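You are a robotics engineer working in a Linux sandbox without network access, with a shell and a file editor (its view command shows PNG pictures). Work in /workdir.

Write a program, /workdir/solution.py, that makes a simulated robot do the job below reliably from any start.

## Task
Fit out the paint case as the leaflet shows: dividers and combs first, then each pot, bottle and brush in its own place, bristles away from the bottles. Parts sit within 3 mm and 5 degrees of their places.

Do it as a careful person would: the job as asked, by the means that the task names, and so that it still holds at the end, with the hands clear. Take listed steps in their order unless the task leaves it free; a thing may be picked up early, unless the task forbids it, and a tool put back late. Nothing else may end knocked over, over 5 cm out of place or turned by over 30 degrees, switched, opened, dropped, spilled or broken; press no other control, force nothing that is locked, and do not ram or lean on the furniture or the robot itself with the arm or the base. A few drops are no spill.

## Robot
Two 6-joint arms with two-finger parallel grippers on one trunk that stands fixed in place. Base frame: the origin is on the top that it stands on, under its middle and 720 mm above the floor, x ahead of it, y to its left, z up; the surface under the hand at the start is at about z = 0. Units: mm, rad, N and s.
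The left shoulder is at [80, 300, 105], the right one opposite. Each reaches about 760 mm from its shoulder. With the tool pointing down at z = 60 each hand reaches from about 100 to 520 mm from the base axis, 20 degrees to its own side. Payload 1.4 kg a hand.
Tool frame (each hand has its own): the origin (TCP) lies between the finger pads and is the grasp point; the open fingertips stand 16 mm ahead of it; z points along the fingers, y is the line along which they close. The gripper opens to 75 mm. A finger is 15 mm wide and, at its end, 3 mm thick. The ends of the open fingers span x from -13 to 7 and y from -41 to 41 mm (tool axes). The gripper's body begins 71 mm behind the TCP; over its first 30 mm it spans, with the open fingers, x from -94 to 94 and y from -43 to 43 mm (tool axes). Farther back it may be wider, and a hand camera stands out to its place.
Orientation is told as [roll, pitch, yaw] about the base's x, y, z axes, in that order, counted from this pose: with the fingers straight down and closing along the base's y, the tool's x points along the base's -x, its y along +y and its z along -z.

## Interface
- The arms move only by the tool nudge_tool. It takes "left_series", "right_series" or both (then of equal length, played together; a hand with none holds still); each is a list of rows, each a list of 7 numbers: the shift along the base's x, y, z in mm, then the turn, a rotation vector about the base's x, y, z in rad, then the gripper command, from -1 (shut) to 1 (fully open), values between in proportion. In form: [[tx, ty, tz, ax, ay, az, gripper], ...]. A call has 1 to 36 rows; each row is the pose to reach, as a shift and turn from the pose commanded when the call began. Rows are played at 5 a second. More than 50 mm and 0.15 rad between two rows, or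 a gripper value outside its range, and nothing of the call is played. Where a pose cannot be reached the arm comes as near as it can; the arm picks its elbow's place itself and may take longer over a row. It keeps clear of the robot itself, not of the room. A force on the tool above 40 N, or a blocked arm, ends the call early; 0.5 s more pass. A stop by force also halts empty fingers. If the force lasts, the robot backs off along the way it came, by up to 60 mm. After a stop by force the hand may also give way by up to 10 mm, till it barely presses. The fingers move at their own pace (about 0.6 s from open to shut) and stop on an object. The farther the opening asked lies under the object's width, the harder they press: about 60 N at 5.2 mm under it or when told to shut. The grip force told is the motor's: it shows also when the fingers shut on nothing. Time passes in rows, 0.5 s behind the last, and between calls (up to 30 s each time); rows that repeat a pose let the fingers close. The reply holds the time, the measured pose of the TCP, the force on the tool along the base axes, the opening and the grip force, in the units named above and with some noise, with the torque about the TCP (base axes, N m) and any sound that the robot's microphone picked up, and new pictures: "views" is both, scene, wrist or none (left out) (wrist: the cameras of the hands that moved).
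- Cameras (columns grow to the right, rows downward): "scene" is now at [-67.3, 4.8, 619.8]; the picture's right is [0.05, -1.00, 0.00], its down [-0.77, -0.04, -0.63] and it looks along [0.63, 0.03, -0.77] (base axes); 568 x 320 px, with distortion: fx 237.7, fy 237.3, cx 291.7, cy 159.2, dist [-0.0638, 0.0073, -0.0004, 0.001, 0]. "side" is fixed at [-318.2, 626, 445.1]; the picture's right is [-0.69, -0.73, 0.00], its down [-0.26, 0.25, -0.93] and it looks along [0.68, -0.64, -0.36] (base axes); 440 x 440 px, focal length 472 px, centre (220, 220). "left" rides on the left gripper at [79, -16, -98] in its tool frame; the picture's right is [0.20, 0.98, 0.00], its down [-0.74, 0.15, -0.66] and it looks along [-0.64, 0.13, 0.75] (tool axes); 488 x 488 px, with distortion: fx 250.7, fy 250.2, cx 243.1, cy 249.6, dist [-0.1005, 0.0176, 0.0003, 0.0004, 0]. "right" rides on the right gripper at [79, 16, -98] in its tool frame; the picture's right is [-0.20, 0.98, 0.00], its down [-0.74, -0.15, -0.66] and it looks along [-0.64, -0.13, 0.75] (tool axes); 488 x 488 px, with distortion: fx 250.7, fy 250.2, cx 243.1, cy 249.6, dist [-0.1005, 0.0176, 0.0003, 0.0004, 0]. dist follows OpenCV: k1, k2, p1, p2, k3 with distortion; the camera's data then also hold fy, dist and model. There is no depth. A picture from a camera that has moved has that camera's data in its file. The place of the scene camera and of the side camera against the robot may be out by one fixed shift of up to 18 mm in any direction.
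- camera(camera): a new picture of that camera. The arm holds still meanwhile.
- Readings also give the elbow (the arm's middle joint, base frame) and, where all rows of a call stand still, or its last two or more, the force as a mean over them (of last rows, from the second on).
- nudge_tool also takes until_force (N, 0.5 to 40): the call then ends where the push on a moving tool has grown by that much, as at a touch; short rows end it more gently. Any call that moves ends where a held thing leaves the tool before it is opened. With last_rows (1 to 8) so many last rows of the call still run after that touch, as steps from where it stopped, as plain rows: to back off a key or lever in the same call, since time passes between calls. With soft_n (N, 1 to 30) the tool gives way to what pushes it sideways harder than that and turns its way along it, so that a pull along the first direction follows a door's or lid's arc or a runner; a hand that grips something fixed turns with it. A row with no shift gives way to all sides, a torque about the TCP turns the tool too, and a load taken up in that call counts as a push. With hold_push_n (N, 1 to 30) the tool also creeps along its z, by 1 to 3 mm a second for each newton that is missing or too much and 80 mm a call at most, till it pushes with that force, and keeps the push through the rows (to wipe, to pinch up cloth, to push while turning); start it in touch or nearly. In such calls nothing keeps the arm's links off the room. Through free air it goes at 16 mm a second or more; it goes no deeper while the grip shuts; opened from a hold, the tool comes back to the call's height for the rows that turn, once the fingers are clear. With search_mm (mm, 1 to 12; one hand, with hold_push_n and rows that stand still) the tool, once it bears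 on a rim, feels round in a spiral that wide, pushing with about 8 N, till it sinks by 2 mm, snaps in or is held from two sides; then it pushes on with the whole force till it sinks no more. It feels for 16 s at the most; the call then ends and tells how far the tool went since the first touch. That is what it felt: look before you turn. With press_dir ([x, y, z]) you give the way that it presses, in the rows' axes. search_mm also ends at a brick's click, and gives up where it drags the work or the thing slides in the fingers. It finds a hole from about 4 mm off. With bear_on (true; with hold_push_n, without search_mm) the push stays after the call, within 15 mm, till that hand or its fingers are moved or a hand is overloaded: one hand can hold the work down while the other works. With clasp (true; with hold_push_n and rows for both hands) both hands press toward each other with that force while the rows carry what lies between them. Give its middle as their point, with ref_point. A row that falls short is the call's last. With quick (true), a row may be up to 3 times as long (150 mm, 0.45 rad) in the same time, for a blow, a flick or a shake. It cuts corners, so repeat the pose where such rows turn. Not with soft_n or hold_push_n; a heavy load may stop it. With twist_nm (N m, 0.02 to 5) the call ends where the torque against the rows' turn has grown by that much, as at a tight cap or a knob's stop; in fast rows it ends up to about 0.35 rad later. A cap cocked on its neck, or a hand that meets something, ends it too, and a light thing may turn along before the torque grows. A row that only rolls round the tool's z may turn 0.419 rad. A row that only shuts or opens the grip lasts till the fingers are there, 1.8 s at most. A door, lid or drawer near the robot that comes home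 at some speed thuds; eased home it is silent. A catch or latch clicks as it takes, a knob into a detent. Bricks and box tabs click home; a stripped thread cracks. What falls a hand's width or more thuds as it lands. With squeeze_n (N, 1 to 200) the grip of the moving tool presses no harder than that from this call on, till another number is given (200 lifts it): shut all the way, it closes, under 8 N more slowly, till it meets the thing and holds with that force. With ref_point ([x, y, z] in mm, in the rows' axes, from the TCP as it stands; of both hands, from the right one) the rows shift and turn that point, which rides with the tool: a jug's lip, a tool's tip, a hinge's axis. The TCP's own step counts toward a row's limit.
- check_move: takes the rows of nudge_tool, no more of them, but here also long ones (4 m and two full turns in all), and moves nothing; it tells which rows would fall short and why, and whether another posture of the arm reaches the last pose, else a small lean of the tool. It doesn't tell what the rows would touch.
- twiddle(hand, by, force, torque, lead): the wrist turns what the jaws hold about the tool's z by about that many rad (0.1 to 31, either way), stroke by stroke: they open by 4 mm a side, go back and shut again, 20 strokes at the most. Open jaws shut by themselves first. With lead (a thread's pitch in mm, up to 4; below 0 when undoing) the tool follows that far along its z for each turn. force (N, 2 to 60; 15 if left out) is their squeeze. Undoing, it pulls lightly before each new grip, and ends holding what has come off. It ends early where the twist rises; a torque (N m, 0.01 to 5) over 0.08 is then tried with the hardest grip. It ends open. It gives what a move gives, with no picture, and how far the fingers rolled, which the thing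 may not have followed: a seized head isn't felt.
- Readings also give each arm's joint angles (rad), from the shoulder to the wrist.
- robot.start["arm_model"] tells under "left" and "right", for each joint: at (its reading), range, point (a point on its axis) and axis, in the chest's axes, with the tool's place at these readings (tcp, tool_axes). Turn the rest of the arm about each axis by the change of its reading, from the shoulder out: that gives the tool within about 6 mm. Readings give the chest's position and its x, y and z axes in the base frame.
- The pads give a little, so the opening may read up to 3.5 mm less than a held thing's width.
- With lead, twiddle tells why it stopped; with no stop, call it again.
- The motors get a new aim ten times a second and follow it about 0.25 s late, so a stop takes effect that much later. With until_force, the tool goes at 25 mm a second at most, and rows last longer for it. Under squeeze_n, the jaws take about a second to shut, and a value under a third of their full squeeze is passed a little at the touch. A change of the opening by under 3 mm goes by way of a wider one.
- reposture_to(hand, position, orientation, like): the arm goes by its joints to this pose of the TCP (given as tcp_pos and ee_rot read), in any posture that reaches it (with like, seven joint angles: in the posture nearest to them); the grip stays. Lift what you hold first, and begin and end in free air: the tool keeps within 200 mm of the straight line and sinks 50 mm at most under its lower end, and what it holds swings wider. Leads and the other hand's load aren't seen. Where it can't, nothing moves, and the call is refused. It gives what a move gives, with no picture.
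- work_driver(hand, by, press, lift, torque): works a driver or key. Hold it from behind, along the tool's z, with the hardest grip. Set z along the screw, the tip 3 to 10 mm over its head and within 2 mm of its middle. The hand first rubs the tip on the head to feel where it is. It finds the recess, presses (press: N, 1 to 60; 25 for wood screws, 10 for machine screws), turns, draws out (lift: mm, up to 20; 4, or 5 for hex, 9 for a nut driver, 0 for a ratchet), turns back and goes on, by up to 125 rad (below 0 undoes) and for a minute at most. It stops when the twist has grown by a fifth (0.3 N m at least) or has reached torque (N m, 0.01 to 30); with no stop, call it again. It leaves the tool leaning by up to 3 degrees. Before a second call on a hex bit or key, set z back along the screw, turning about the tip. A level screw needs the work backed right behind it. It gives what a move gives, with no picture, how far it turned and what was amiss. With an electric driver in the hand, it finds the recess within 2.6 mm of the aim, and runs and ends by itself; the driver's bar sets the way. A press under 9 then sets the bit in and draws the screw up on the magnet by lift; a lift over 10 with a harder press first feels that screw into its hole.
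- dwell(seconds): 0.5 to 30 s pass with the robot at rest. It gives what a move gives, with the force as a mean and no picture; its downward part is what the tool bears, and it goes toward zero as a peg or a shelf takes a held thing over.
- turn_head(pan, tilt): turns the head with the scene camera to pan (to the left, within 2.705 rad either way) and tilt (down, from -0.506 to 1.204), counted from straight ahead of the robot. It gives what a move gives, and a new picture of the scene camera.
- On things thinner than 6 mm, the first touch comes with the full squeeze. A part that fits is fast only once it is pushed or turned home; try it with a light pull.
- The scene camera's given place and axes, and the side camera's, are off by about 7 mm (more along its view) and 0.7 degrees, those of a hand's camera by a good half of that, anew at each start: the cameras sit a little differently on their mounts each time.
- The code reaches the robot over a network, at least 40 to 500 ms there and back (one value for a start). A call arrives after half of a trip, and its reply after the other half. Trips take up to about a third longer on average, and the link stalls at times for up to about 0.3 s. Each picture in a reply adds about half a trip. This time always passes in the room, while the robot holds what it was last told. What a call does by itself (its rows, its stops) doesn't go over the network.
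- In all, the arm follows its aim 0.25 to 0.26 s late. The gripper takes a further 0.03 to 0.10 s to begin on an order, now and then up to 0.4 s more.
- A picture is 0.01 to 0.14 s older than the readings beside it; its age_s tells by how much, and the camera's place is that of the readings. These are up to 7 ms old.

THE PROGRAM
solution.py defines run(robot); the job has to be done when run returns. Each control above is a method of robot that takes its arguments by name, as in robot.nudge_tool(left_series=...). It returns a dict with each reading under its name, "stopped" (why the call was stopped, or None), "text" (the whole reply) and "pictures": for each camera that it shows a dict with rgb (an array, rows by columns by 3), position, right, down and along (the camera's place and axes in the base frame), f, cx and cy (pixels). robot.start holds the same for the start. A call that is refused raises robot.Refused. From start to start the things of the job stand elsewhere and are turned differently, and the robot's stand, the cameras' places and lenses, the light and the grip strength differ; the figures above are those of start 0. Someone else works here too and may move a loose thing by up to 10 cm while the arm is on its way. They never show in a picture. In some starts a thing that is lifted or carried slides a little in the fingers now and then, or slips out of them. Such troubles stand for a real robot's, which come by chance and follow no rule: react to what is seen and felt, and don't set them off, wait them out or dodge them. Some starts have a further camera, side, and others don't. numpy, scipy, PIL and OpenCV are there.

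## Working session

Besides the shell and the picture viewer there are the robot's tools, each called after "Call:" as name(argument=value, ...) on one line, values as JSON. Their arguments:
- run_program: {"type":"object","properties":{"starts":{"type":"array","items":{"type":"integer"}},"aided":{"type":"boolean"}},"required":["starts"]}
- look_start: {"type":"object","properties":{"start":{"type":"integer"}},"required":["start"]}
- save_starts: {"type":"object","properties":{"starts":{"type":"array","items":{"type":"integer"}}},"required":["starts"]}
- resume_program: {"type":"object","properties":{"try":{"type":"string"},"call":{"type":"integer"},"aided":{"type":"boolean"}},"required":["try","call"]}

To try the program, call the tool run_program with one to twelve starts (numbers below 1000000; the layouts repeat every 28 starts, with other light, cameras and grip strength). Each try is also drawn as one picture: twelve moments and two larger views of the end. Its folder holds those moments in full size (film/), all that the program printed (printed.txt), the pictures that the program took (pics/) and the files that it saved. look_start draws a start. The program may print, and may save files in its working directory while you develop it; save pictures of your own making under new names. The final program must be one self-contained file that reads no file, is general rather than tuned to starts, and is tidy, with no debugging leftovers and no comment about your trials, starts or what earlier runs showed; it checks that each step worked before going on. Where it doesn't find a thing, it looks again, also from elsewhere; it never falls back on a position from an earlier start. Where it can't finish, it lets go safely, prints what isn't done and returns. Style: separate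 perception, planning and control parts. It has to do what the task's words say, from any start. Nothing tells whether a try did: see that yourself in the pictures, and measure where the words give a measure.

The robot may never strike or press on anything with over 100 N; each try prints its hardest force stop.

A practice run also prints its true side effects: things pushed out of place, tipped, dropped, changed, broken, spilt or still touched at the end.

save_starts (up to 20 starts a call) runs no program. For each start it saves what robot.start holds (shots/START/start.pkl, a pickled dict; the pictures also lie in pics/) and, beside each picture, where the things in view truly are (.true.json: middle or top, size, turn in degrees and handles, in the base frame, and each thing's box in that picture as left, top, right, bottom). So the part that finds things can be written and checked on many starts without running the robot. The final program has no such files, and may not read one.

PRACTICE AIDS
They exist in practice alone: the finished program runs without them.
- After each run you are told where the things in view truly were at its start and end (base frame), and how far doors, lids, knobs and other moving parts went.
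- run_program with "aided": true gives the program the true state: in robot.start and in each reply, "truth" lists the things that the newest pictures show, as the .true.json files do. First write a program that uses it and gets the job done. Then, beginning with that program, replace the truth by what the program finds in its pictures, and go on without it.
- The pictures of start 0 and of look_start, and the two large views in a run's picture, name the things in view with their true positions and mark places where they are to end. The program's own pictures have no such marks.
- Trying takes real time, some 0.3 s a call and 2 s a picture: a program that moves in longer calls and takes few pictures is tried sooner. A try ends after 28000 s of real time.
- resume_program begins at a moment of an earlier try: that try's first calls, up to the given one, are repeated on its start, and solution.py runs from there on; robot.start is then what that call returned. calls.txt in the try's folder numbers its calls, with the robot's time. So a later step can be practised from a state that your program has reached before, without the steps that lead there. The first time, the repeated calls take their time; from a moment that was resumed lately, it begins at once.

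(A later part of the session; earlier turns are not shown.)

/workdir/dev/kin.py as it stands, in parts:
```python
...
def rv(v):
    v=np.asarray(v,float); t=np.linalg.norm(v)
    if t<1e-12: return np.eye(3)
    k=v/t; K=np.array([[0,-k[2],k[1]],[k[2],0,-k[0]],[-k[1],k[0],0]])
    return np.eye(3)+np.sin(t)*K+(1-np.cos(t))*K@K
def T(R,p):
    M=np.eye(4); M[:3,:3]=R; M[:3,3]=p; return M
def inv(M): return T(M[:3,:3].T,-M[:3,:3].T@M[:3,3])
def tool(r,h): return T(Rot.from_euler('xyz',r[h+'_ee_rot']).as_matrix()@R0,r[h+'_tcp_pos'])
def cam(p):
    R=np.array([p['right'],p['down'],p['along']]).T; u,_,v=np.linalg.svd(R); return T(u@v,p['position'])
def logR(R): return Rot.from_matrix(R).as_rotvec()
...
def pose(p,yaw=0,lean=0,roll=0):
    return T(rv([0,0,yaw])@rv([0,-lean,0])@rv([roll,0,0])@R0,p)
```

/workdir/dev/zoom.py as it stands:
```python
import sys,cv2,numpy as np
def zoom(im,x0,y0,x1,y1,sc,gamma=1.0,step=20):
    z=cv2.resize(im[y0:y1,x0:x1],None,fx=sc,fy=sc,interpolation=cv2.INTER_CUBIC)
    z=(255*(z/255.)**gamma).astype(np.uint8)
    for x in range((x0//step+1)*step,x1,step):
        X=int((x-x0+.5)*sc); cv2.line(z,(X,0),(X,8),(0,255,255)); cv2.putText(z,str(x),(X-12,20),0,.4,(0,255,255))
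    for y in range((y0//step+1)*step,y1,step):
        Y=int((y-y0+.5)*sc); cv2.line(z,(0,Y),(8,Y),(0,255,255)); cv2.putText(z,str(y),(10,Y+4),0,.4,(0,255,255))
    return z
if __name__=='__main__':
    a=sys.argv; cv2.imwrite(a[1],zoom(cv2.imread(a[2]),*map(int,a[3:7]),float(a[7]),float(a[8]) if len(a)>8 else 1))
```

View /workdir/v/a.png

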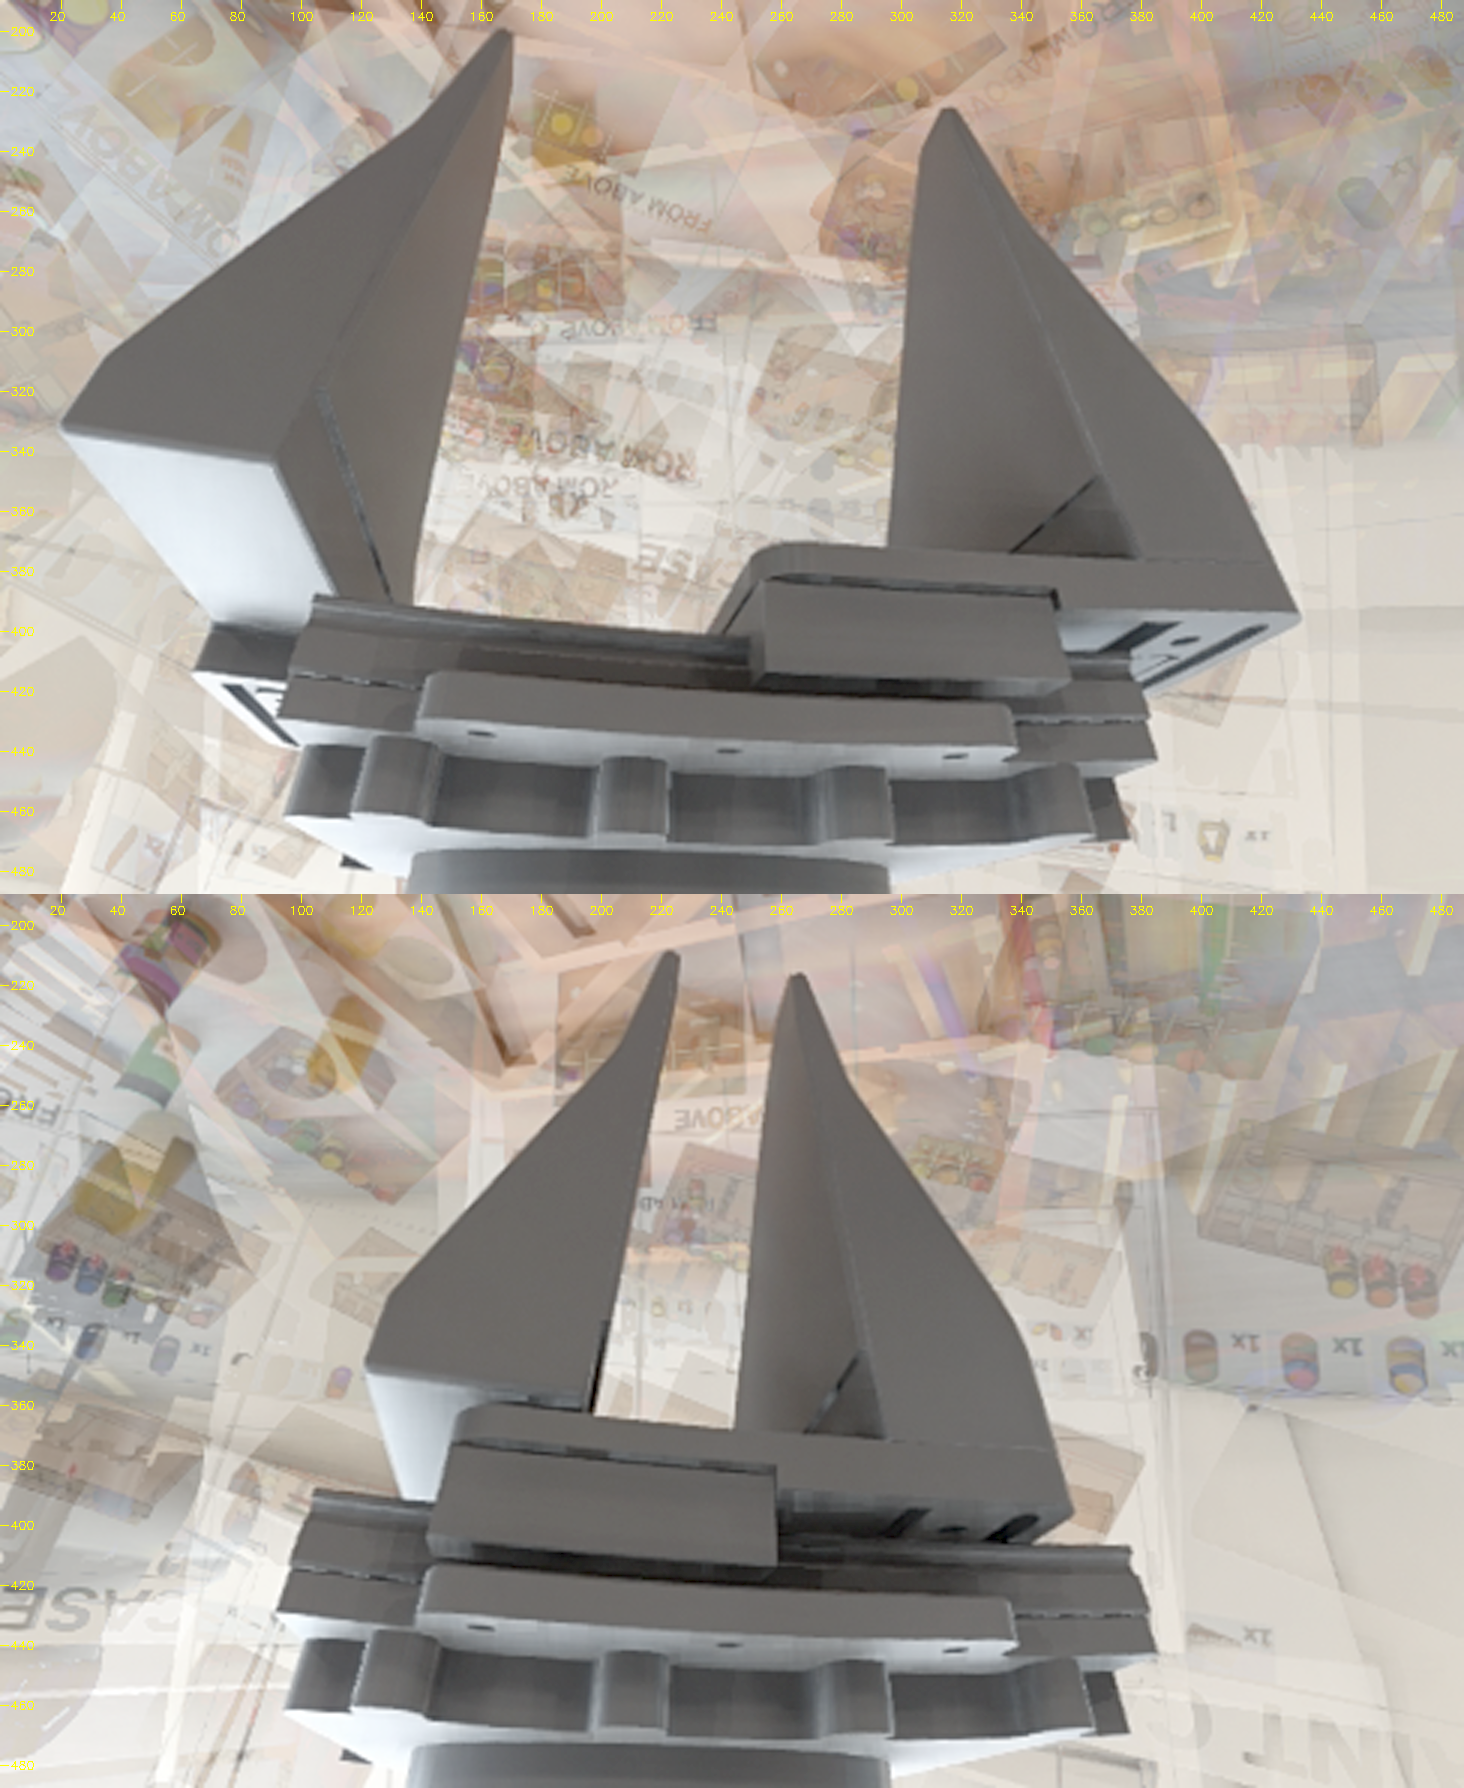

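```bash
cd /workdir; python3 - <<'E'
import sys; sys.path.insert(0,'dev')
from zoom import *
from kin import *
import pickle
np.set_printoptions(precision=3,suppress=True,linewidth=200)
out=[]
for h in ('left','right'):
    S=[pickle.load(open(f'shots/{s}/start.pkl','rb')) for s in range(32)]
    im=np.mean([s['pictures'][h]['rgb'][...,::-1] for s in S],0).astype(np.uint8)
    out.append(zoom(im,0,180,488,488,1.8,0.6))
    for s in S[:8]:
        C=inv(tool(s,h))@cam(s['pictures'][h]); p=s['pictures'][h]; print(C[:3,3],logR(C[:3,:3]),p['f'],p['cx'],p['cy'],p['dist'])
cv2.imwrite('v/a.png',np.hstack(out))
E
```

```text
[ 78.476 -16.085 -97.747] [-0.598 -0.489  1.304] 250.7 243.1 249.6 [-0.101  0.018  0.     0.     0.   ]
[ 78.864 -16.387 -97.385] [-0.598 -0.489  1.303] 250.7 243.1 249.6 [-0.101  0.018  0.     0.     0.   ]
[ 78.672 -16.386 -97.082] [-0.599 -0.489  1.303] 250.7 243.1 249.6 [-0.101  0.018  0.     0.     0.   ]
[ 78.625 -16.602 -97.232] [-0.601 -0.49   1.303] 250.7 243.1 249.6 [-0.101  0.018  0.     0.     0.   ]
[ 78.897 -16.533 -97.337] [-0.599 -0.486  1.303] 250.7 243.1 249.6 [-0.101  0.018  0.     0.     0.   ]
[ 78.069 -16.481 -97.227] [-0.599 -0.486  1.304] 250.7 243.1 249.6 [-0.101  0.018  0.     0.     0.   ]
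[ 78.867 -15.881 -97.265] [-0.6   -0.49   1.304] 250.7 243.1 249.6 [-0.101  0.018  0.     0.     0.   ]
[ 78.361 -16.08  -97.119] [-0.6   -0.486  1.302] 250.7 243.1 249.6 [-0.101  0.018  0.     0.     0.   ]
[ 79.276  15.486 -97.906] [-0.515 -0.635  1.691] 250.7 243.1 249.6 [-0.101  0.018  0.     0.     0.   ]
[ 78.836  17.46  -98.236] [-0.513 -0.633  1.69 ] 250.7 243.1 249.6 [-0.101  0.018  0.     0.     0.   ]
[ 77.126  16.064 -97.999] [-0.514 -0.633  1.69 ] 250.7 243.1 249.6 [-0.101  0.018  0.     0.     0.   ]
[ 78.446  17.843 -98.182] [-0.516 -0.634  1.691] 250.7 243.1 249.6 [-0.101  0.018  0.     0.     0.   ]
[ 79.46   17.58  -97.132] [-0.515 -0.63   1.689] 250.7 243.1 249.6 [-0.101  0.018  0.     0.     0.   ]
[ 79.919  17.138 -98.209] [-0.514 -0.632  1.69 ] 250.7 243.1 249.6 [-0.101  0.018  0.     0.     0.   ]
[ 78.41   14.74  -98.171] [-0.518 -0.633  1.689] 250.7 243.1 249.6 [-0.101  0.018  0.     0.     0.   ]
[ 79.724  15.237 -98.657] [-0.514 -0.63   1.688] 250.7 243.1 249.6 [-0.101  0.018  0.     0.     0.   ]
```

View /workdir/v/a.png

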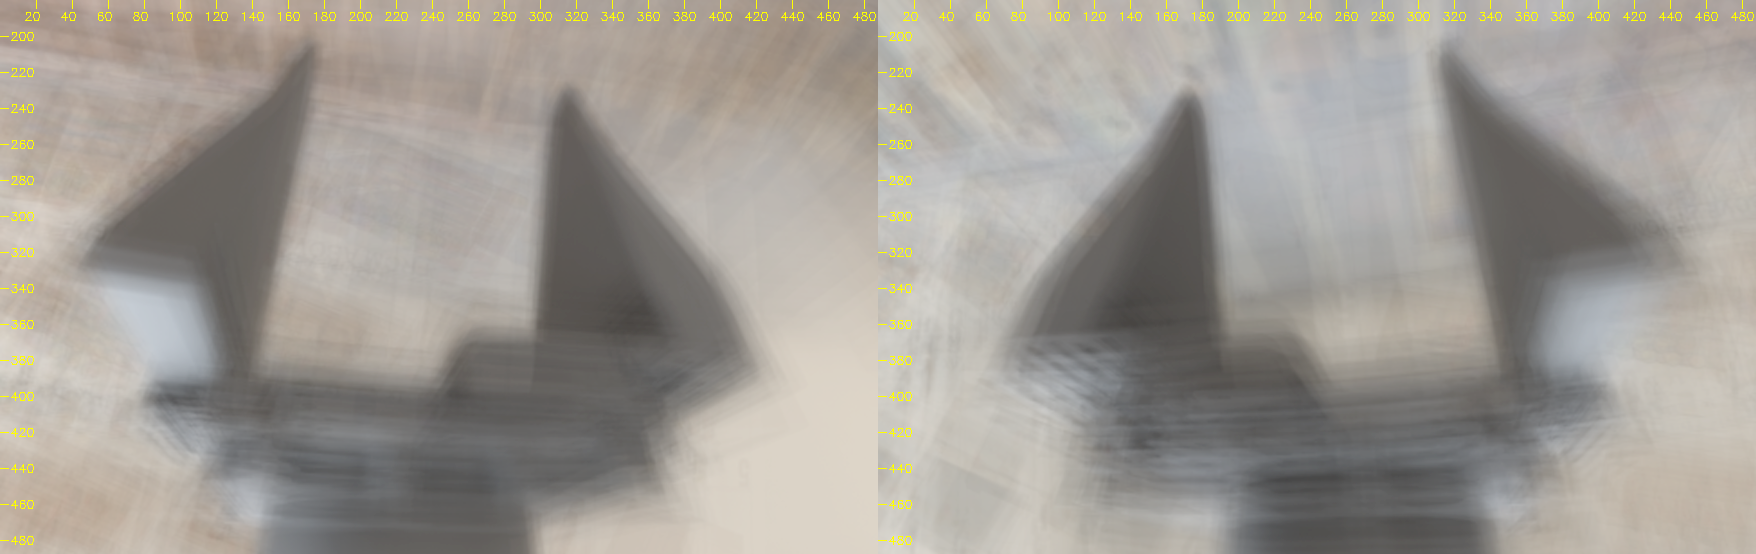

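```bash
cd /workdir; python3 - <<'E'
import sys; sys.path.insert(0,'dev')
from kin import *
import json,cv2,pickle
np.set_printoptions(precision=1,suppress=True,linewidth=200)
S=[pickle.load(open(f'shots/{s}/start.pkl','rb')) for s in range(32)]
for h in ('right','left'):
    Cs=[inv(tool(s,h))@cam(s['pictures'][h]) for s in S]
    C=T(Rot.from_matrix([c[:3,:3] for c in Cs]).mean().as_matrix(),np.mean([c[:3,3] for c in Cs],0)); print(h,C[:3,3].round(2).tolist(),logR(C[:3,:3]).round(4).tolist())
p=S[0]['pictures']['left']
K=np.array([[p['f'],0,p['cx']],[0,p['fy'],p['cy']],[0,0,1]]); D=np.array(p['dist'])
def ray(x,y):
    u=cv2.undistortPoints(np.array([x/3-.5,y/3+190-.5]).reshape(1,1,2),K,D)[0,0]; d=C[:3,:3]@np.array([*u,1]); return d/np.linalg.norm(d)
def tri(a,b,sg):
    A=0;B=0
    for (x,y),w in ((a,74.8),((b[0],b[1]-894),18.8)):
        d=ray(x,y); o=C[:3,3]-[0,sg*w/2,0]; Q=np.eye(3)-np.outer(d,d); A=A+Q; B=B+Q@o
    return np.linalg.solve(A,B)
for n,a,b,sg in [('A tip',(503,30),(670,951),-1),('A knee',(412,125),(615,1062),-1),('A knee2',(108,355),(390,1295),-1),('A corner',(62,428),(366,1365),-1),('A inner',(275,463),(590,1395),-1),('A back',(215,622),(408,1500),-1),
  ('B tip',(948,108),(797,973),1),('B knee',(1025,222),(852,1088),1),('B knee2',(1215,445),(1015,1330),1),('B corner',(1298,610),(1072,1510),1),('B inner',(1140,555),(885,1437),1),('B far',(922,160),(776,1020),1),('B pad',(1095,478),(858,1357),1),('B plate',(770,548),(470,1408),1),('B car1',(765,583),(450,1442),1),('B car2',(1057,595),(776,1468),1),('B car3',(765,672),(435,1550),1),('B car4',(1065,683),(776,1563),1)]:
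    print(n,tri(a,b,sg))
def onplane(x,y,sg,w=74.8):
    d=ray(x,y); return C[:3,3]+d*(sg*w/2-C[1,3])/d[1]
for a in [(955,125),(1040,330),(1140,555),(922,160),(905,350),(888,545)]: print('B in',onplane(*a,1))
for a in [(500,45),(400,240),(275,463),(512,45),(470,290),(413,600),(333,595)]: print('A in',onplane(*a,-1))
E
```

```text
right [78.65, 16.32, -98.07] [-0.5149, -0.6325, 1.6899]
left [78.62, -16.31, -97.21] [-0.5995, -0.4881, 1.3036]
A tip [10.5 -3.3 11.8]
A knee [ 10.8  -9.  -17.7]
A knee2 [  9.9 -26.8 -57.3]
A corner [  9.6 -26.7 -65. ]
A inner [ 11.6  -6.1 -66.1]
A back [-47.9 -29.7 -61.1]
B tip [10.6 -0.  11.7]
B knee [ 10.    6.6 -15.6]
B knee2 [  9.1  22.3 -52.3]
B corner [  9.5  22.6 -72.4]
B inner [ 11.6   3.1 -67.5]
B far [ 1.1 -1.7  9. ]
B pad [ 10.2   2.  -58.4]
B plate [  8.9 -35.5 -67.5]
B car1 [  9.9 -36.3 -71.2]
B car2 [ 11.2  -7.6 -71.3]
B car3 [  6.9 -35.8 -78.4]
B car4 [  7.8  -7.  -78.2]
B in [10.6 37.4  6.4]
B in [ 12.5  37.4 -39.3]
B in [ 15.3  37.4 -69. ]
B in [-2.2 37.4 12. ]
B in [-24.7  37.4 -15.5]
B in [-45.2  37.4 -42.7]
A in [ 18.2 -37.4  -4.7]
A in [ 21.7 -37.4 -47. ]
A in [ 26.6 -37.4 -73.1]
A in [ 13.2 -37.4   3.4]
A in [-13.5 -37.4 -23.8]
A in [-37.4 -37.4 -60.7]
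A in [  2.  -37.4 -73.5]
```

```bash
cd /workdir; cat > dev/vis.py <<'E'
import numpy as np, cv2
from scipy.spatial import ConvexHull
from kin import *
def app(M,P): return P@M[:3,:3].T+M[:3,3]
class View:
    def __init__(s,pic,pose=None):
        s.rgb=pic['rgb']; s.pose=cam(pic) if pose is None else pose
        s.f=np.array([pic['f'],pic.get('fy',pic['f'])]); s.c=np.array([pic['cx'],pic['cy']]); s.dist=np.array(pic.get('dist',np.zeros(5)),float)
        s.h,s.w=s.rgb.shape[:2]
        s.tone=cv2.GaussianBlur(np.sqrt(s.rgb.astype(np.float32)+8)*16,(0,0),0.6)
    def proj_cam(s,P):
        z=np.maximum(P[...,2],1e-3); x=P[...,0]/z; y=P[...,1]/z; r2=np.minimum(x*x+y*y,4); k1,k2,p1,p2=s.dist[:4]
        g=1+k1*r2+k2*r2*r2
        return np.stack([x*g+2*p1*x*y+p2*(r2+2*x*x),y*g+p1*(r2+2*y*y)+2*p2*x*y],-1)*s.f+s.c
    def project(s,P): return s.proj_cam((P-s.pose[:3,3])@s.pose[:3,:3])
    def rays(s,uv):
        K=np.array([[s.f[0],0,s.c[0]],[0,s.f[1],s.c[1]],[0,0,1]])
        u=cv2.undistortPointsIter(np.asarray(uv,float).reshape(-1,1,2),K,s.dist,None,None,(1,20,0))[:,0]
        return np.c_[u,np.ones(len(u))]@s.pose[:3,:3].T
    def onplane(s,uv,z):
        d=s.rays(uv); o=s.pose[:3,3]; return o+d*((z-o[2])/d[:,2])[:,None]
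    def inside(s,uv,m=3): return (uv[...,0]>m)&(uv[...,1]>m)&(uv[...,0]<s.w-1-m)&(uv[...,1]<s.h-1-m)
    def edges(s,uv,n,reach,sign=None):
        step=.5 if reach<=4 else 1.
        o=np.arange(-reach-2*step,reach+2.1*step,step); t=np.c_[-n[:,1],n[:,0]]; prof=0
        al=(-1.5,0,1.5)
        for a in al:
            q=(uv[:,None]+o[None,:,None]*n[:,None]+a*t[:,None]).astype(np.float32)
            prof=prof+cv2.remap(s.tone,q[...,0],q[...,1],cv2.INTER_CUBIC,borderMode=cv2.BORDER_REPLICATE)
        g=(prof[:,2:]-prof[:,:-2])/(2*step*len(al)); m=np.sqrt((g*g).mean(2)); o=o[1:-1]
        pk=(m[:,1:-1]>=m[:,:-2])&(m[:,1:-1]>m[:,2:])&(m[:,1:-1]>1.5)
        if sign is not None: pk&=g[:,1:-1].sum(2)*sign[:,None]>=0
        sc=pk*m[:,1:-1]/(m[:,1:-1]+5)*np.exp(-.5*(o[1:-1]/(.7*reach))**2)
        k=sc.argmax(1); i=np.arange(len(k)); a,b,c=m[i,k],m[i,k+1],m[i,k+2]
        return o[k+1]+step*.5*(a-c)/np.minimum(a-2*b+c,-1e-6)*pk[i,k], b*pk[i,k]
def box_edges(add,cut=()):
    add=np.array(add,float).reshape(-1,3,2); cut=np.array(cut,float).reshape(-1,3,2)
    g=[np.unique(np.r_[add[:,a].ravel(),cut[:,a].ravel()]) for a in range(3)]
    occ=np.zeros([len(x)+1 for x in g],bool)
    for B,v in ((add,True),(cut,False)):
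        for b in B: occ[tuple(slice(*(np.searchsorted(g[a],b[a])+1)) for a in range(3))]=v
    E=[]
    for a in range(3):
        b,c=(a+1)%3,(a+2)%3; o=occ.transpose(a,b,c)
        code=o[:,:-1,:-1]*1+o[:,1:,:-1]*2+o[:,:-1,1:]*4+o[:,1:,1:]*8
        for j,k in zip(*np.nonzero(np.isin(code,(1,2,4,8,7,11,13,14)).any(0))):
            run=code[:,j,k]; ch=np.flatnonzero(np.diff(run))
            for i0,i1 in zip(ch[:-1],ch[1:]):
                v=int(run[i1])
                if v not in (1,2,4,8,7,11,13,14): continue
                convex=v in (1,2,4,8); cell={1:(0,0),2:(1,0),4:(0,1),8:(1,1)}[v if convex else 15-v]
                p=np.zeros(3);q=np.zeros(3);n1=np.zeros(3);n2=np.zeros(3)
                p[a],q[a]=g[a][i0],g[a][i1]; p[b]=q[b]=g[b][j]; p[c]=q[c]=g[c][k]
                sg=1 if convex else -1; n1[b]=sg*(1-2*cell[0]); n2[c]=sg*(1-2*cell[1])
                E.append((p,q,n1,n2,convex))
    S=[]; left=occ.copy()
    while left.any():
        lo=np.array(np.unravel_index(left.argmax(),left.shape)); hi=lo+1
        for a in range(3):
            while True:
                h=hi.copy(); h[a]+=1
                if not occ[tuple(map(slice,lo,h))].all(): break
                hi=h
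        left[tuple(map(slice,lo,hi))]=False; S.append([(g[a][lo[a]-1],g[a][hi[a]-1]) for a in range(3)])
    return E,np.array(S)
def box_hides(S,eye,P,grow=-.05):
    d=P-eye; d=np.where(np.abs(d)<1e-9,1e-9,d)
    a=(S[None,:,:,0]-grow-eye)/d[:,None]; b=(S[None,:,:,1]+grow-eye)/d[:,None]
    t0=np.minimum(a,b).max(2); t1=np.maximum(a,b).min(2)
    return ((t0<t1)&(t0<1)&(t1>0)).any(1)
def hull_hides(eq,eye,P,grow=0):
    den=(P-eye)@eq[:,:3].T; num=grow-(eq[:,:3]@eye+eq[:,3]); t=num/np.where(np.abs(den)<1e-9,1e-9,den)
    t0=np.where(den<0,t,-np.inf).max(1); t1=np.where(den>=0,t,np.inf).min(1)
    return (t0<t1)&(t0<1)&(t1>0)
def draw(view,P,im=None,col=(0,255,0),sc=2):
    if im is None: im=cv2.resize(view.rgb[...,::-1],None,fx=sc,fy=sc,interpolation=cv2.INTER_CUBIC)
    for u in view.project(P):
        if view.inside(u,0): cv2.circle(im,tuple(int(round(v)) for v in ((u+.5)*sc-.5)*16),14,col,-1,cv2.LINE_AA,4)
    return im
def twist(v,c):
    R=rv(v[3:]); return T(R,c+v[:3]-R@c)
def normals(view,P,D):
    uv=view.project(P); t=view.project(P+.05*D)-uv; L=np.linalg.norm(t,axis=1); t/=np.maximum(L,1e-9)[:,None]
    return uv,np.c_[t[:,1],-t[:,0]],L/.05
def fit(view,P,D,c,sig,reaches=(10,6,4,2.5,2,2)):
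    v=np.zeros(6); L=np.diag(1/np.array(sig,float)**2)
    for reach in reaches:
        M=twist(v,c); uv,n,_=normals(view,app(M,P),D@M[:3,:3].T)
        off,st=view.edges(uv,n,reach); ok=(st>0)&view.inside(uv); goal=(uv*n).sum(1)+off
        res=lambda v:(view.project(app(twist(v,c),P))*n).sum(1)-goal
        J=np.array([(res(v+e)-res(v))/e.sum() for e in np.diag([.01]*3+[1e-4]*3)]).T; r0=res(v); dv=np.zeros(6)
        for k in range(6):
            r=r0+J@dv; s=max(.35,reach*(.5 if k<2 else .2)); w=ok*st/(st+5)/(1+(r/s)**2)**2
            dv=-np.linalg.solve((J.T*w)@J+L,(J.T*w)@r0+L@v)
        v=v+dv
    return twist(v,c),dict(goal=goal,n=n,w=w,r=r0+J@dv,st=st,ok=ok)
MOUNT={'left':T(rv([-0.5995,-0.4881,1.3036]),[78.62,-16.31,-97.6]),'right':T(rv([-0.5149,-0.6325,1.6899]),[78.62,16.31,-97.6])}
def finger_hulls(h,w):
    out=[]
    for sg in (-1,1):
        V=[(x,sg*(w/2+y),z) for z,x0,t in ((16,-4,3),(-12,-25,9),(-50,-50,25),(-72,-55,26)) for x in (x0,8) for y in (0,t)]
        out.append(ConvexHull(V).equations)
    out.append(ConvexHull([(x,y,z) for x in (-70,9) for y in (-48,48) for z in (-63,-130)]).equations)
    return out
E
cat > dev/cal_case.py <<'E'
import sys; sys.path.insert(0,'dev')
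from vis import *
import pickle
from scipy.optimize import least_squares
np.set_printoptions(precision=2,suppress=True,linewidth=200)
PAR=dict(wall=10.,floor=12.,pitch=45.,sw=6.01,sd=4.5,lx=34.,lw=6.02,ld=4.51,g1=-32.,g2=62.,gw=13.,gx0=-83.,gx1=13.,gz=7.,bz=30.,by=-87.,bx=18.,h1=-58.,h2=-8.,hy=-111.,hr=17.,H=44.)
def case(p,ns=None):
    g=type('P',(),p); X,Y=95-g.wall,145-g.wall
    cut=[[(-X,X),(g.by,Y),(g.floor,60)],[(g.bx,X),(-Y,Y),(g.floor,60)],[(-X,X),(-Y,Y),(g.bz,60)],[(g.lx-g.lw/2,g.lx+g.lw/2),(-Y-g.ld,Y+g.ld),(g.floor,60)]]
    cut+=[[(0,X+g.sd),(k*g.pitch-g.sw/2,k*g.pitch+g.sw/2),(g.floor,60)] for k in range(-2,3)]
    for c in cut[4:]: c[0]=(g.bx,X+g.sd)
    cut+=[[(g.gx0,g.gx1),(y-g.gw/2,y+g.gw/2),(g.gz,60)] for y in (g.g1,g.g2)]
    E,S=box_edges([[(-95,95),(-145,145),(0,g.H)]],cut)
    E=[e for e in E if e[0][2]>0 or e[1][2]>0]
    if ns is None: ns=[max(1,int(np.linalg.norm(e[1]-e[0])/3)) for e in E]
    assert len(ns)==len(E)
    P=[];D=[];CV=[]
    for (a,b,n1,n2,cv),n in zip(E,ns):
        P.append(a+(b-a)*((np.arange(n)+.5)/n)[:,None]); D.append(np.tile((b-a)/np.linalg.norm(b-a),(n,1))); CV+=[cv]*n
    t=np.arange(36)/36*2*np.pi
    for x in (g.h1,g.h2):
        P.append(np.c_[x+g.hr*np.cos(t),g.hy+g.hr*np.sin(t),0*t+g.bz]); D.append(np.c_[-np.sin(t),np.cos(t),0*t]); CV+=[True]*36
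    return np.vstack(P),np.vstack(D),S,ns,np.array(CV)
def visible(view,P,D,S,h,w):
    eye=view.pose[:3,3]; ok=~box_hides(S,eye,P); Pt=app(MOUNT[h]@inv(view.pose),P)
    for eq in finger_hulls(h,w): ok&=~hull_hides(eq,MOUNT[h][:3,3],Pt,5)
    uv,n,L=normals(view,P,D)
    return ok&view.inside(uv)&(app(inv(view.pose),P)[:,2]>20)&(L>.25)
def coarse(view,P,D):
    t=cv2.GaussianBlur(view.tone,(0,0),1); gx=cv2.Sobel(t,-1,1,0)/8; gy=cv2.Sobel(t,-1,0,1)/8
    A,B,C=(gx*gx).mean(2),(gx*gy).mean(2),(gy*gy).mean(2); maps=[]
    for k in range(12):
        c,s=np.cos(k*np.pi/12),np.sin(k*np.pi/12); a=np.sqrt(np.maximum(A*c*c+2*B*c*s+C*s*s,0)); b=np.sqrt(np.maximum(A+C-a*a,0))
        m=np.maximum(a-2*b,0); m=m/(m+4); maps.append(cv2.GaussianBlur(cv2.dilate(m,np.ones((3,3))),(0,0),1.5))
    maps=np.array(maps); uv,n,_=normals(view,P,D); k=np.round(np.arctan2(n[:,1],n[:,0])/np.pi*12).astype(int)%12
    Pc=app(inv(view.pose),P); best=[]
    G=[(a,b,c) for a in np.arange(-.12,.121,.012) for b in np.arange(-.12,.121,.012) for c in np.arange(-.1,.101,.025)]
    u=view.proj_cam(np.einsum('gij,nj->gni',Rot.from_rotvec(G).as_matrix(),Pc)); u=np.clip(u.round().astype(int),0,487)
    sc=maps[k[None],u[...,1],u[...,0]].mean(1)
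    return [view.pose@T(rv(G[i]).T,[0,0,0]) for i in np.argsort(-sc)[:4]]
def load(run):
    L=pickle.load(open(f'runs/{run}/log.pkl','rb')); out=[]
    c=[t for t in L[0][1]['truth'] if 'case' in t['name']][0]; W=T(rv([0,0,np.radians(c['yaw']+90)]),[*c['centre'][:2],0])
    for tag,r in L[1:]:
        for h,p in r['pictures'].items(): out.append(dict(run=run,h=h,r=r,W=W,view=View(p,inv(W)@cam(p)),w=r[h+'_width'],cmd=tag[1]))
    return out
if __name__=='__main__':
    obs=sum([load(r) for r in ('005_start0','005_start12','005_start25')],[])
    P,D,S,ns,CV=case(PAR)
    for o in obs:
        v=o['view']; ok=visible(v,P,D,S,o['h'],o['w']); res=[]
        for C in coarse(v,P[ok][::3],D[ok][::3]):
            v.pose=C
            for reaches in ((10,8,6,4),(4,3,2,2)):
                ok=visible(v,P,D,S,o['h'],o['w']); M,i=fit(v,P[ok],D[ok],v.pose[:3,3],[10]*3+[.1]*3,reaches); v.pose=inv(M)@v.pose
            res.append(((i['ok']&(np.abs(i['r'])<1)).mean(),v.pose))
        o['q'],v.pose=max(res,key=lambda x:x[0])
    print(np.array([o['q'] for o in obs]))
    pickle.dump([o['view'].pose for o in obs],open('dev/poses0.pkl','wb'))
    ims=[draw(o['view'],P[visible(o['view'],P,D,S,o['h'],o['w'])],sc=1.6) for o in (obs[26],obs[28],obs[25],obs[5])]
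    cv2.imwrite('v/a.png',np.vstack([np.hstack(ims[:2]),np.hstack(ims[2:])]))
E
time python3 dev/cal_case.py
```

```text
[0.65 0.83 0.87 0.85 0.84 0.78 0.82 0.84 0.82 0.86 0.82 0.77 0.77 0.79 0.81 0.83 0.69 0.86 0.88 0.83 0.85 0.86 0.84 0.78 0.7  0.48 0.83 0.77 0.79 0.84 0.84 0.87 0.68 0.83 0.6  0.73 0.78 0.82 0.91
 0.63 0.69 0.82 0.84 0.84 0.71 0.77 0.86 0.73 0.76 0.8  0.69 0.81 0.86 0.82 0.8  0.63 0.81 0.83 0.62 0.51 0.63 0.71 0.8  0.85 0.92 0.66 0.86 0.58 0.54 0.79 0.73 0.75 0.78 0.78 0.85 0.68 0.81 0.54
 0.71 0.8  0.82 0.8  0.6  0.77 0.79 0.84 0.82 0.74 0.75 0.8  0.88 0.83 0.81 0.81 0.83 0.84 0.8  0.85 0.83 0.78 0.77 0.82 0.83 0.77 0.74 0.85 0.84 0.8  0.82 0.84 0.84 0.84 0.75 0.67 0.85 0.8  0.78
 0.84 0.84 0.87 0.87 0.86 0.79 0.73 0.82 0.82 0.9  0.68 0.81 0.84 0.85 0.86]
real	2m47.630s
user	2m29.044s
sys	0m13.778s
```

View /workdir/v/a.png

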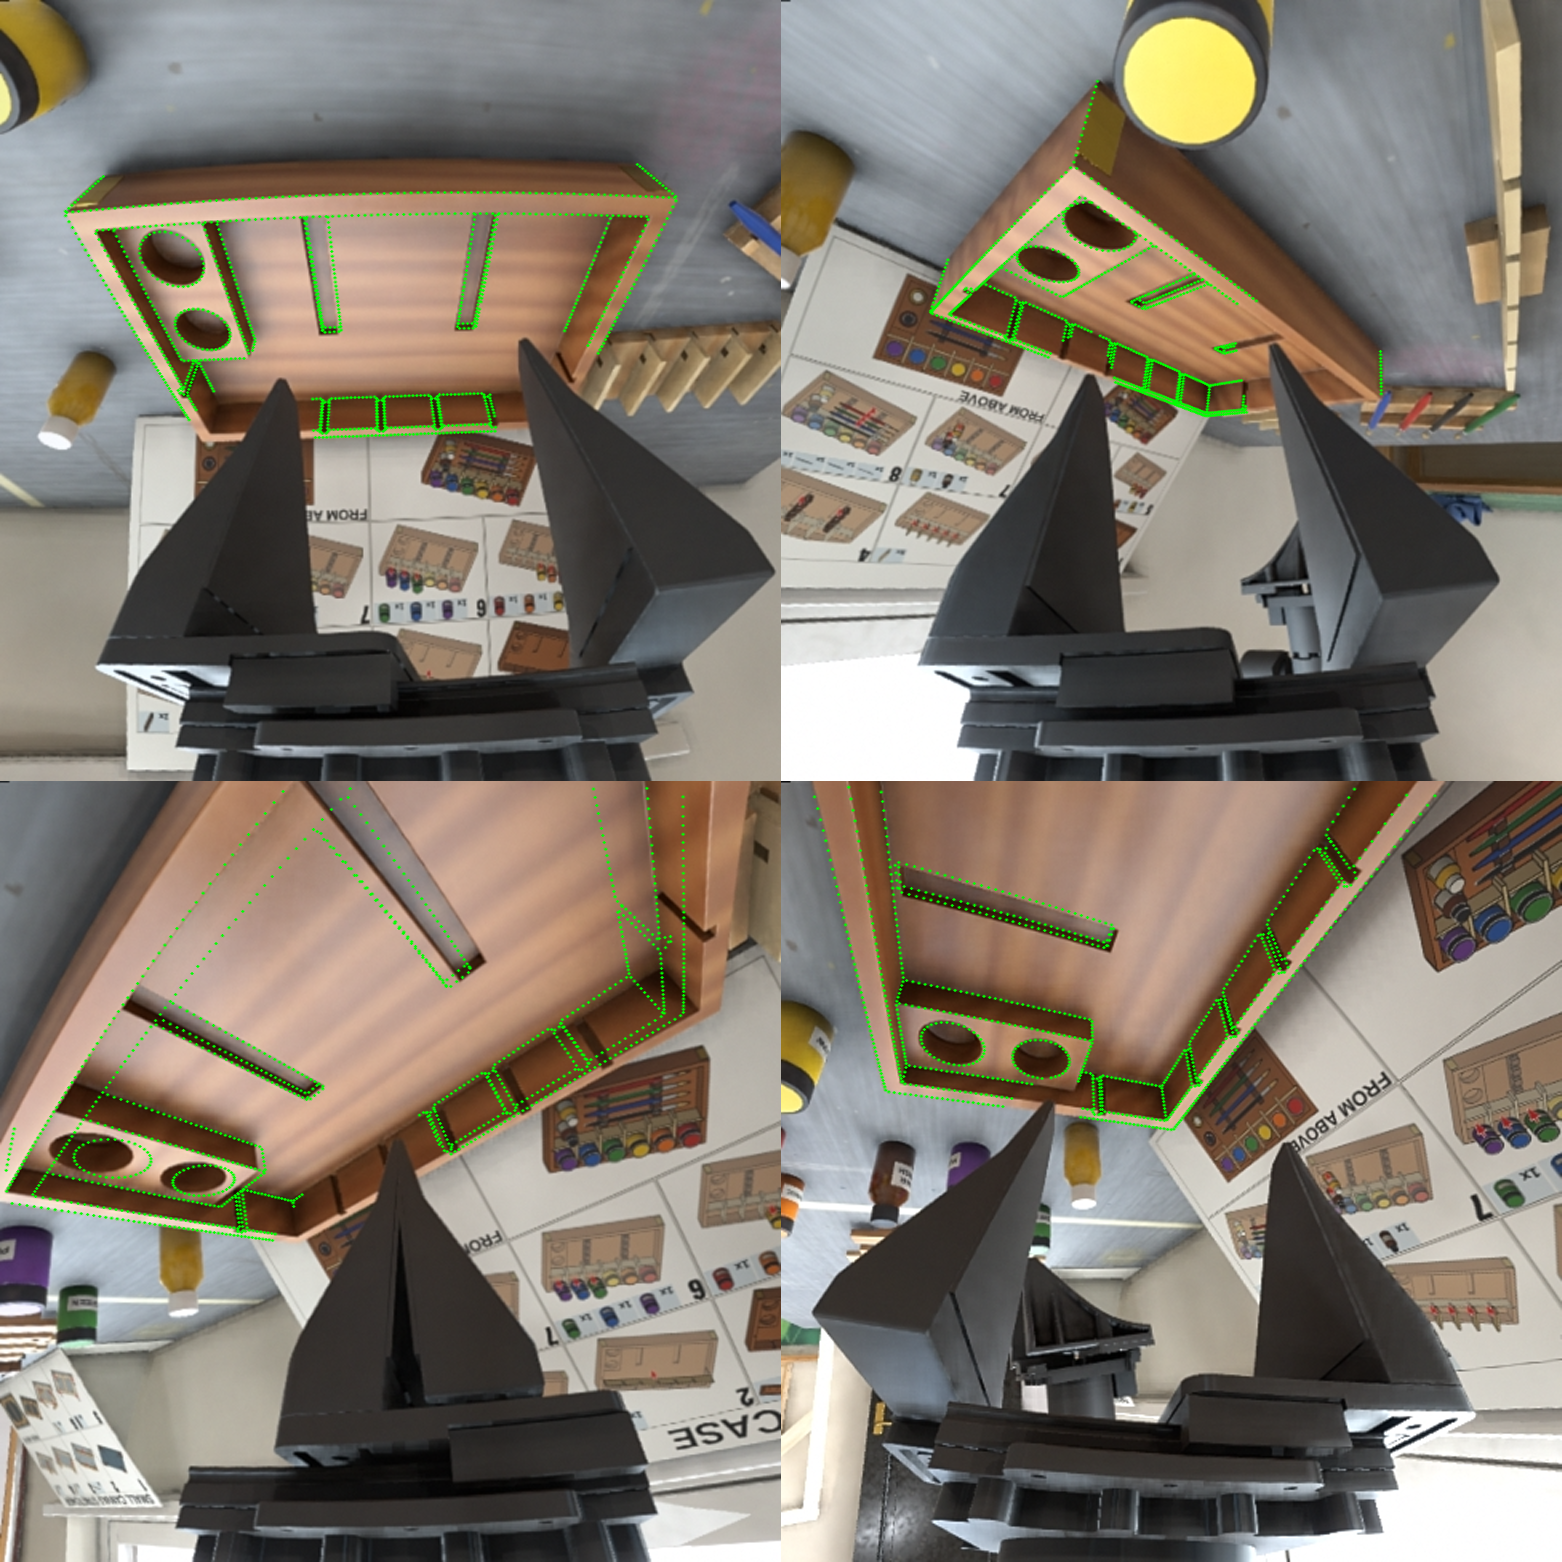

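```bash
cd /workdir; cat > dev/ba_case.py <<'E'
import sys; sys.path.insert(0,'dev')
from cal_case import *
obs=sum([load(r) for r in ('005_start0','005_start12','005_start25')],[])
for o,C in zip(obs,pickle.load(open('dev/poses0.pkl','rb'))): o['view'].pose=C
par=dict(PAR); names=[k for k in par]
for it,reach in enumerate((6,5,4,3,2.5,2,2,2)):
    P,D,S,ns,CV=case(par); dP=[]
    for k in names:
        p=dict(par); p[k]+=1e-4; dP.append((case(p,ns)[0]-P)/1e-4)
    dP=np.array(dP); H=np.eye(len(names)+3)*1e-2; b=np.zeros(len(names)+3); qs=[]
    for o in obs:
        v=o['view']; ok=visible(v,P,D,S,o['h'],o['w'])
        M,i=fit(v,P[ok],D[ok],v.pose[:3,3],[10]*3+[.1]*3,(reach,)); v.pose=inv(M)@v.pose
        o['q']=(i['ok']&(np.abs(i['r'])<1)).mean(); qs.append(o['q']); o['rms']=np.sqrt((i['w']*i['r']**2).sum()/i['w'].sum())
        if o['q']<.75: continue
        Q=P[ok]; n=i['n']; f=lambda Q:(v.project(Q)*n).sum(1); f0=f(Q)
        G=np.array([(f(Q+e*.01)-f0)/.01 for e in np.eye(3)]).T
        Jp=np.c_[G,np.cross(Q,G)]; uv=v.project(Q)
        Jq=np.c_[np.einsum('knj,nj->nk',dP[:,ok],G),((uv-v.c)*n).sum(1)/250,n]
        w=i['w']*np.where(CV[ok],1,.3); r=f0-i['goal']
        A=(Jp.T*w)@Jp; B=(Jp.T*w)@Jq; Jr=Jq-Jp@np.linalg.solve(A,B)
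        H+=(Jr.T*w)@Jr; b+=(Jr.T*w)@r
    m=len(names); d=-np.linalg.solve(H[:m,:m],b[:m])
    for k,x in zip(names,d): par[k]+=x*(1.5 if it<5 else 1)
    print(np.median(qs),np.median([o['rms'] for o in obs]),'f,cx,cy',-np.linalg.solve(H,b)[m:],flush=True)
print({k:round(v,2) for k,v in par.items()}); print(np.array(qs))
pickle.dump((par,[o['view'].pose for o in obs],qs),open('dev/poses1.pkl','wb'))
E
time python3 dev/ba_case.py
```

```text
0.7757812837782238 0.45930126727334375 f,cx,cy [ 0.83 -0.64  1.08]
0.7835989895211213 0.3705886373899736 f,cx,cy [ 1.1  -0.55  1.15]
0.9128152211619307 0.2816266532445211 f,cx,cy [ 0.51 -0.47  0.53]
0.928128204621152 0.23665701051002852 f,cx,cy [ 0.4  -0.37  0.39]
0.951133942347726 0.21168677201105407 f,cx,cy [ 0.35 -0.32  0.33]
0.9498446194707877 0.18529262561365364 f,cx,cy [ 0.29 -0.26  0.23]
0.9500735535767383 0.18471947292737068 f,cx,cy [ 0.29 -0.26  0.23]
0.9510844001799665 0.1851346470982357 f,cx,cy [ 0.29 -0.26  0.24]
{'wall': np.float64(9.9), 'floor': np.float64(15.18), 'pitch': np.float64(45.01), 'sw': np.float64(5.77), 'sd': np.float64(4.21), 'lx': np.float64(36.65), 'lw': np.float64(5.53), 'ld': np.float64(4.45), 'g1': np.float64(-34.86), 'g2': np.float64(59.92), 'gw': np.float64(13.1), 'gx0': np.float64(-81.49), 'gx1': np.float64(15.06), 'gz': np.float64(8.59), 'bz': np.float64(32.97), 'by': np.float64(-88.06), 'bx': np.float64(17.76), 'h1': np.float64(-59.15), 'h2': np.float64(-8.15), 'hy': np.float64(-111.05), 'hr': np.float64(16.69), 'H': np.float64(46.82)}
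[0.76 0.98 0.94 0.92 0.94 0.97 0.97 0.97 0.94 0.95 0.96 0.99 0.95 0.95 0.95 0.96 0.92 0.94 0.97 0.96 0.95 0.95 0.99 0.98 0.96 0.48 0.96 0.95 0.91 0.96 0.95 0.96 0.96 0.94 0.54 0.88 0.96 0.96 0.99
 0.6  0.91 0.99 0.94 0.98 0.6  0.97 0.97 0.94 0.95 0.95 0.65 0.94 0.93 0.96 0.96 0.67 0.96 0.95 0.96 0.93 0.69 0.96 0.94 0.96 0.98 0.93 0.92 0.54 0.53 0.92 0.93 0.88 0.94 0.97 0.92 0.65 0.93 0.49
 0.89 0.93 0.97 0.93 0.91 0.92 0.94 0.97 0.96 0.91 0.96 0.96 0.95 0.92 0.93 0.97 0.98 0.97 0.94 0.96 0.96 0.89 0.94 0.95 0.94 0.94 0.89 0.95 0.97 0.97 0.98 0.96 0.98 0.97 0.91 0.62 0.97 0.97 0.87
 0.94 0.97 0.92 0.98 0.96 0.96 0.92 0.97 0.96 0.97 0.95 0.94 0.98 0.97 0.99]
real	0m31.643s
user	0m30.988s
sys	0m0.763s
```

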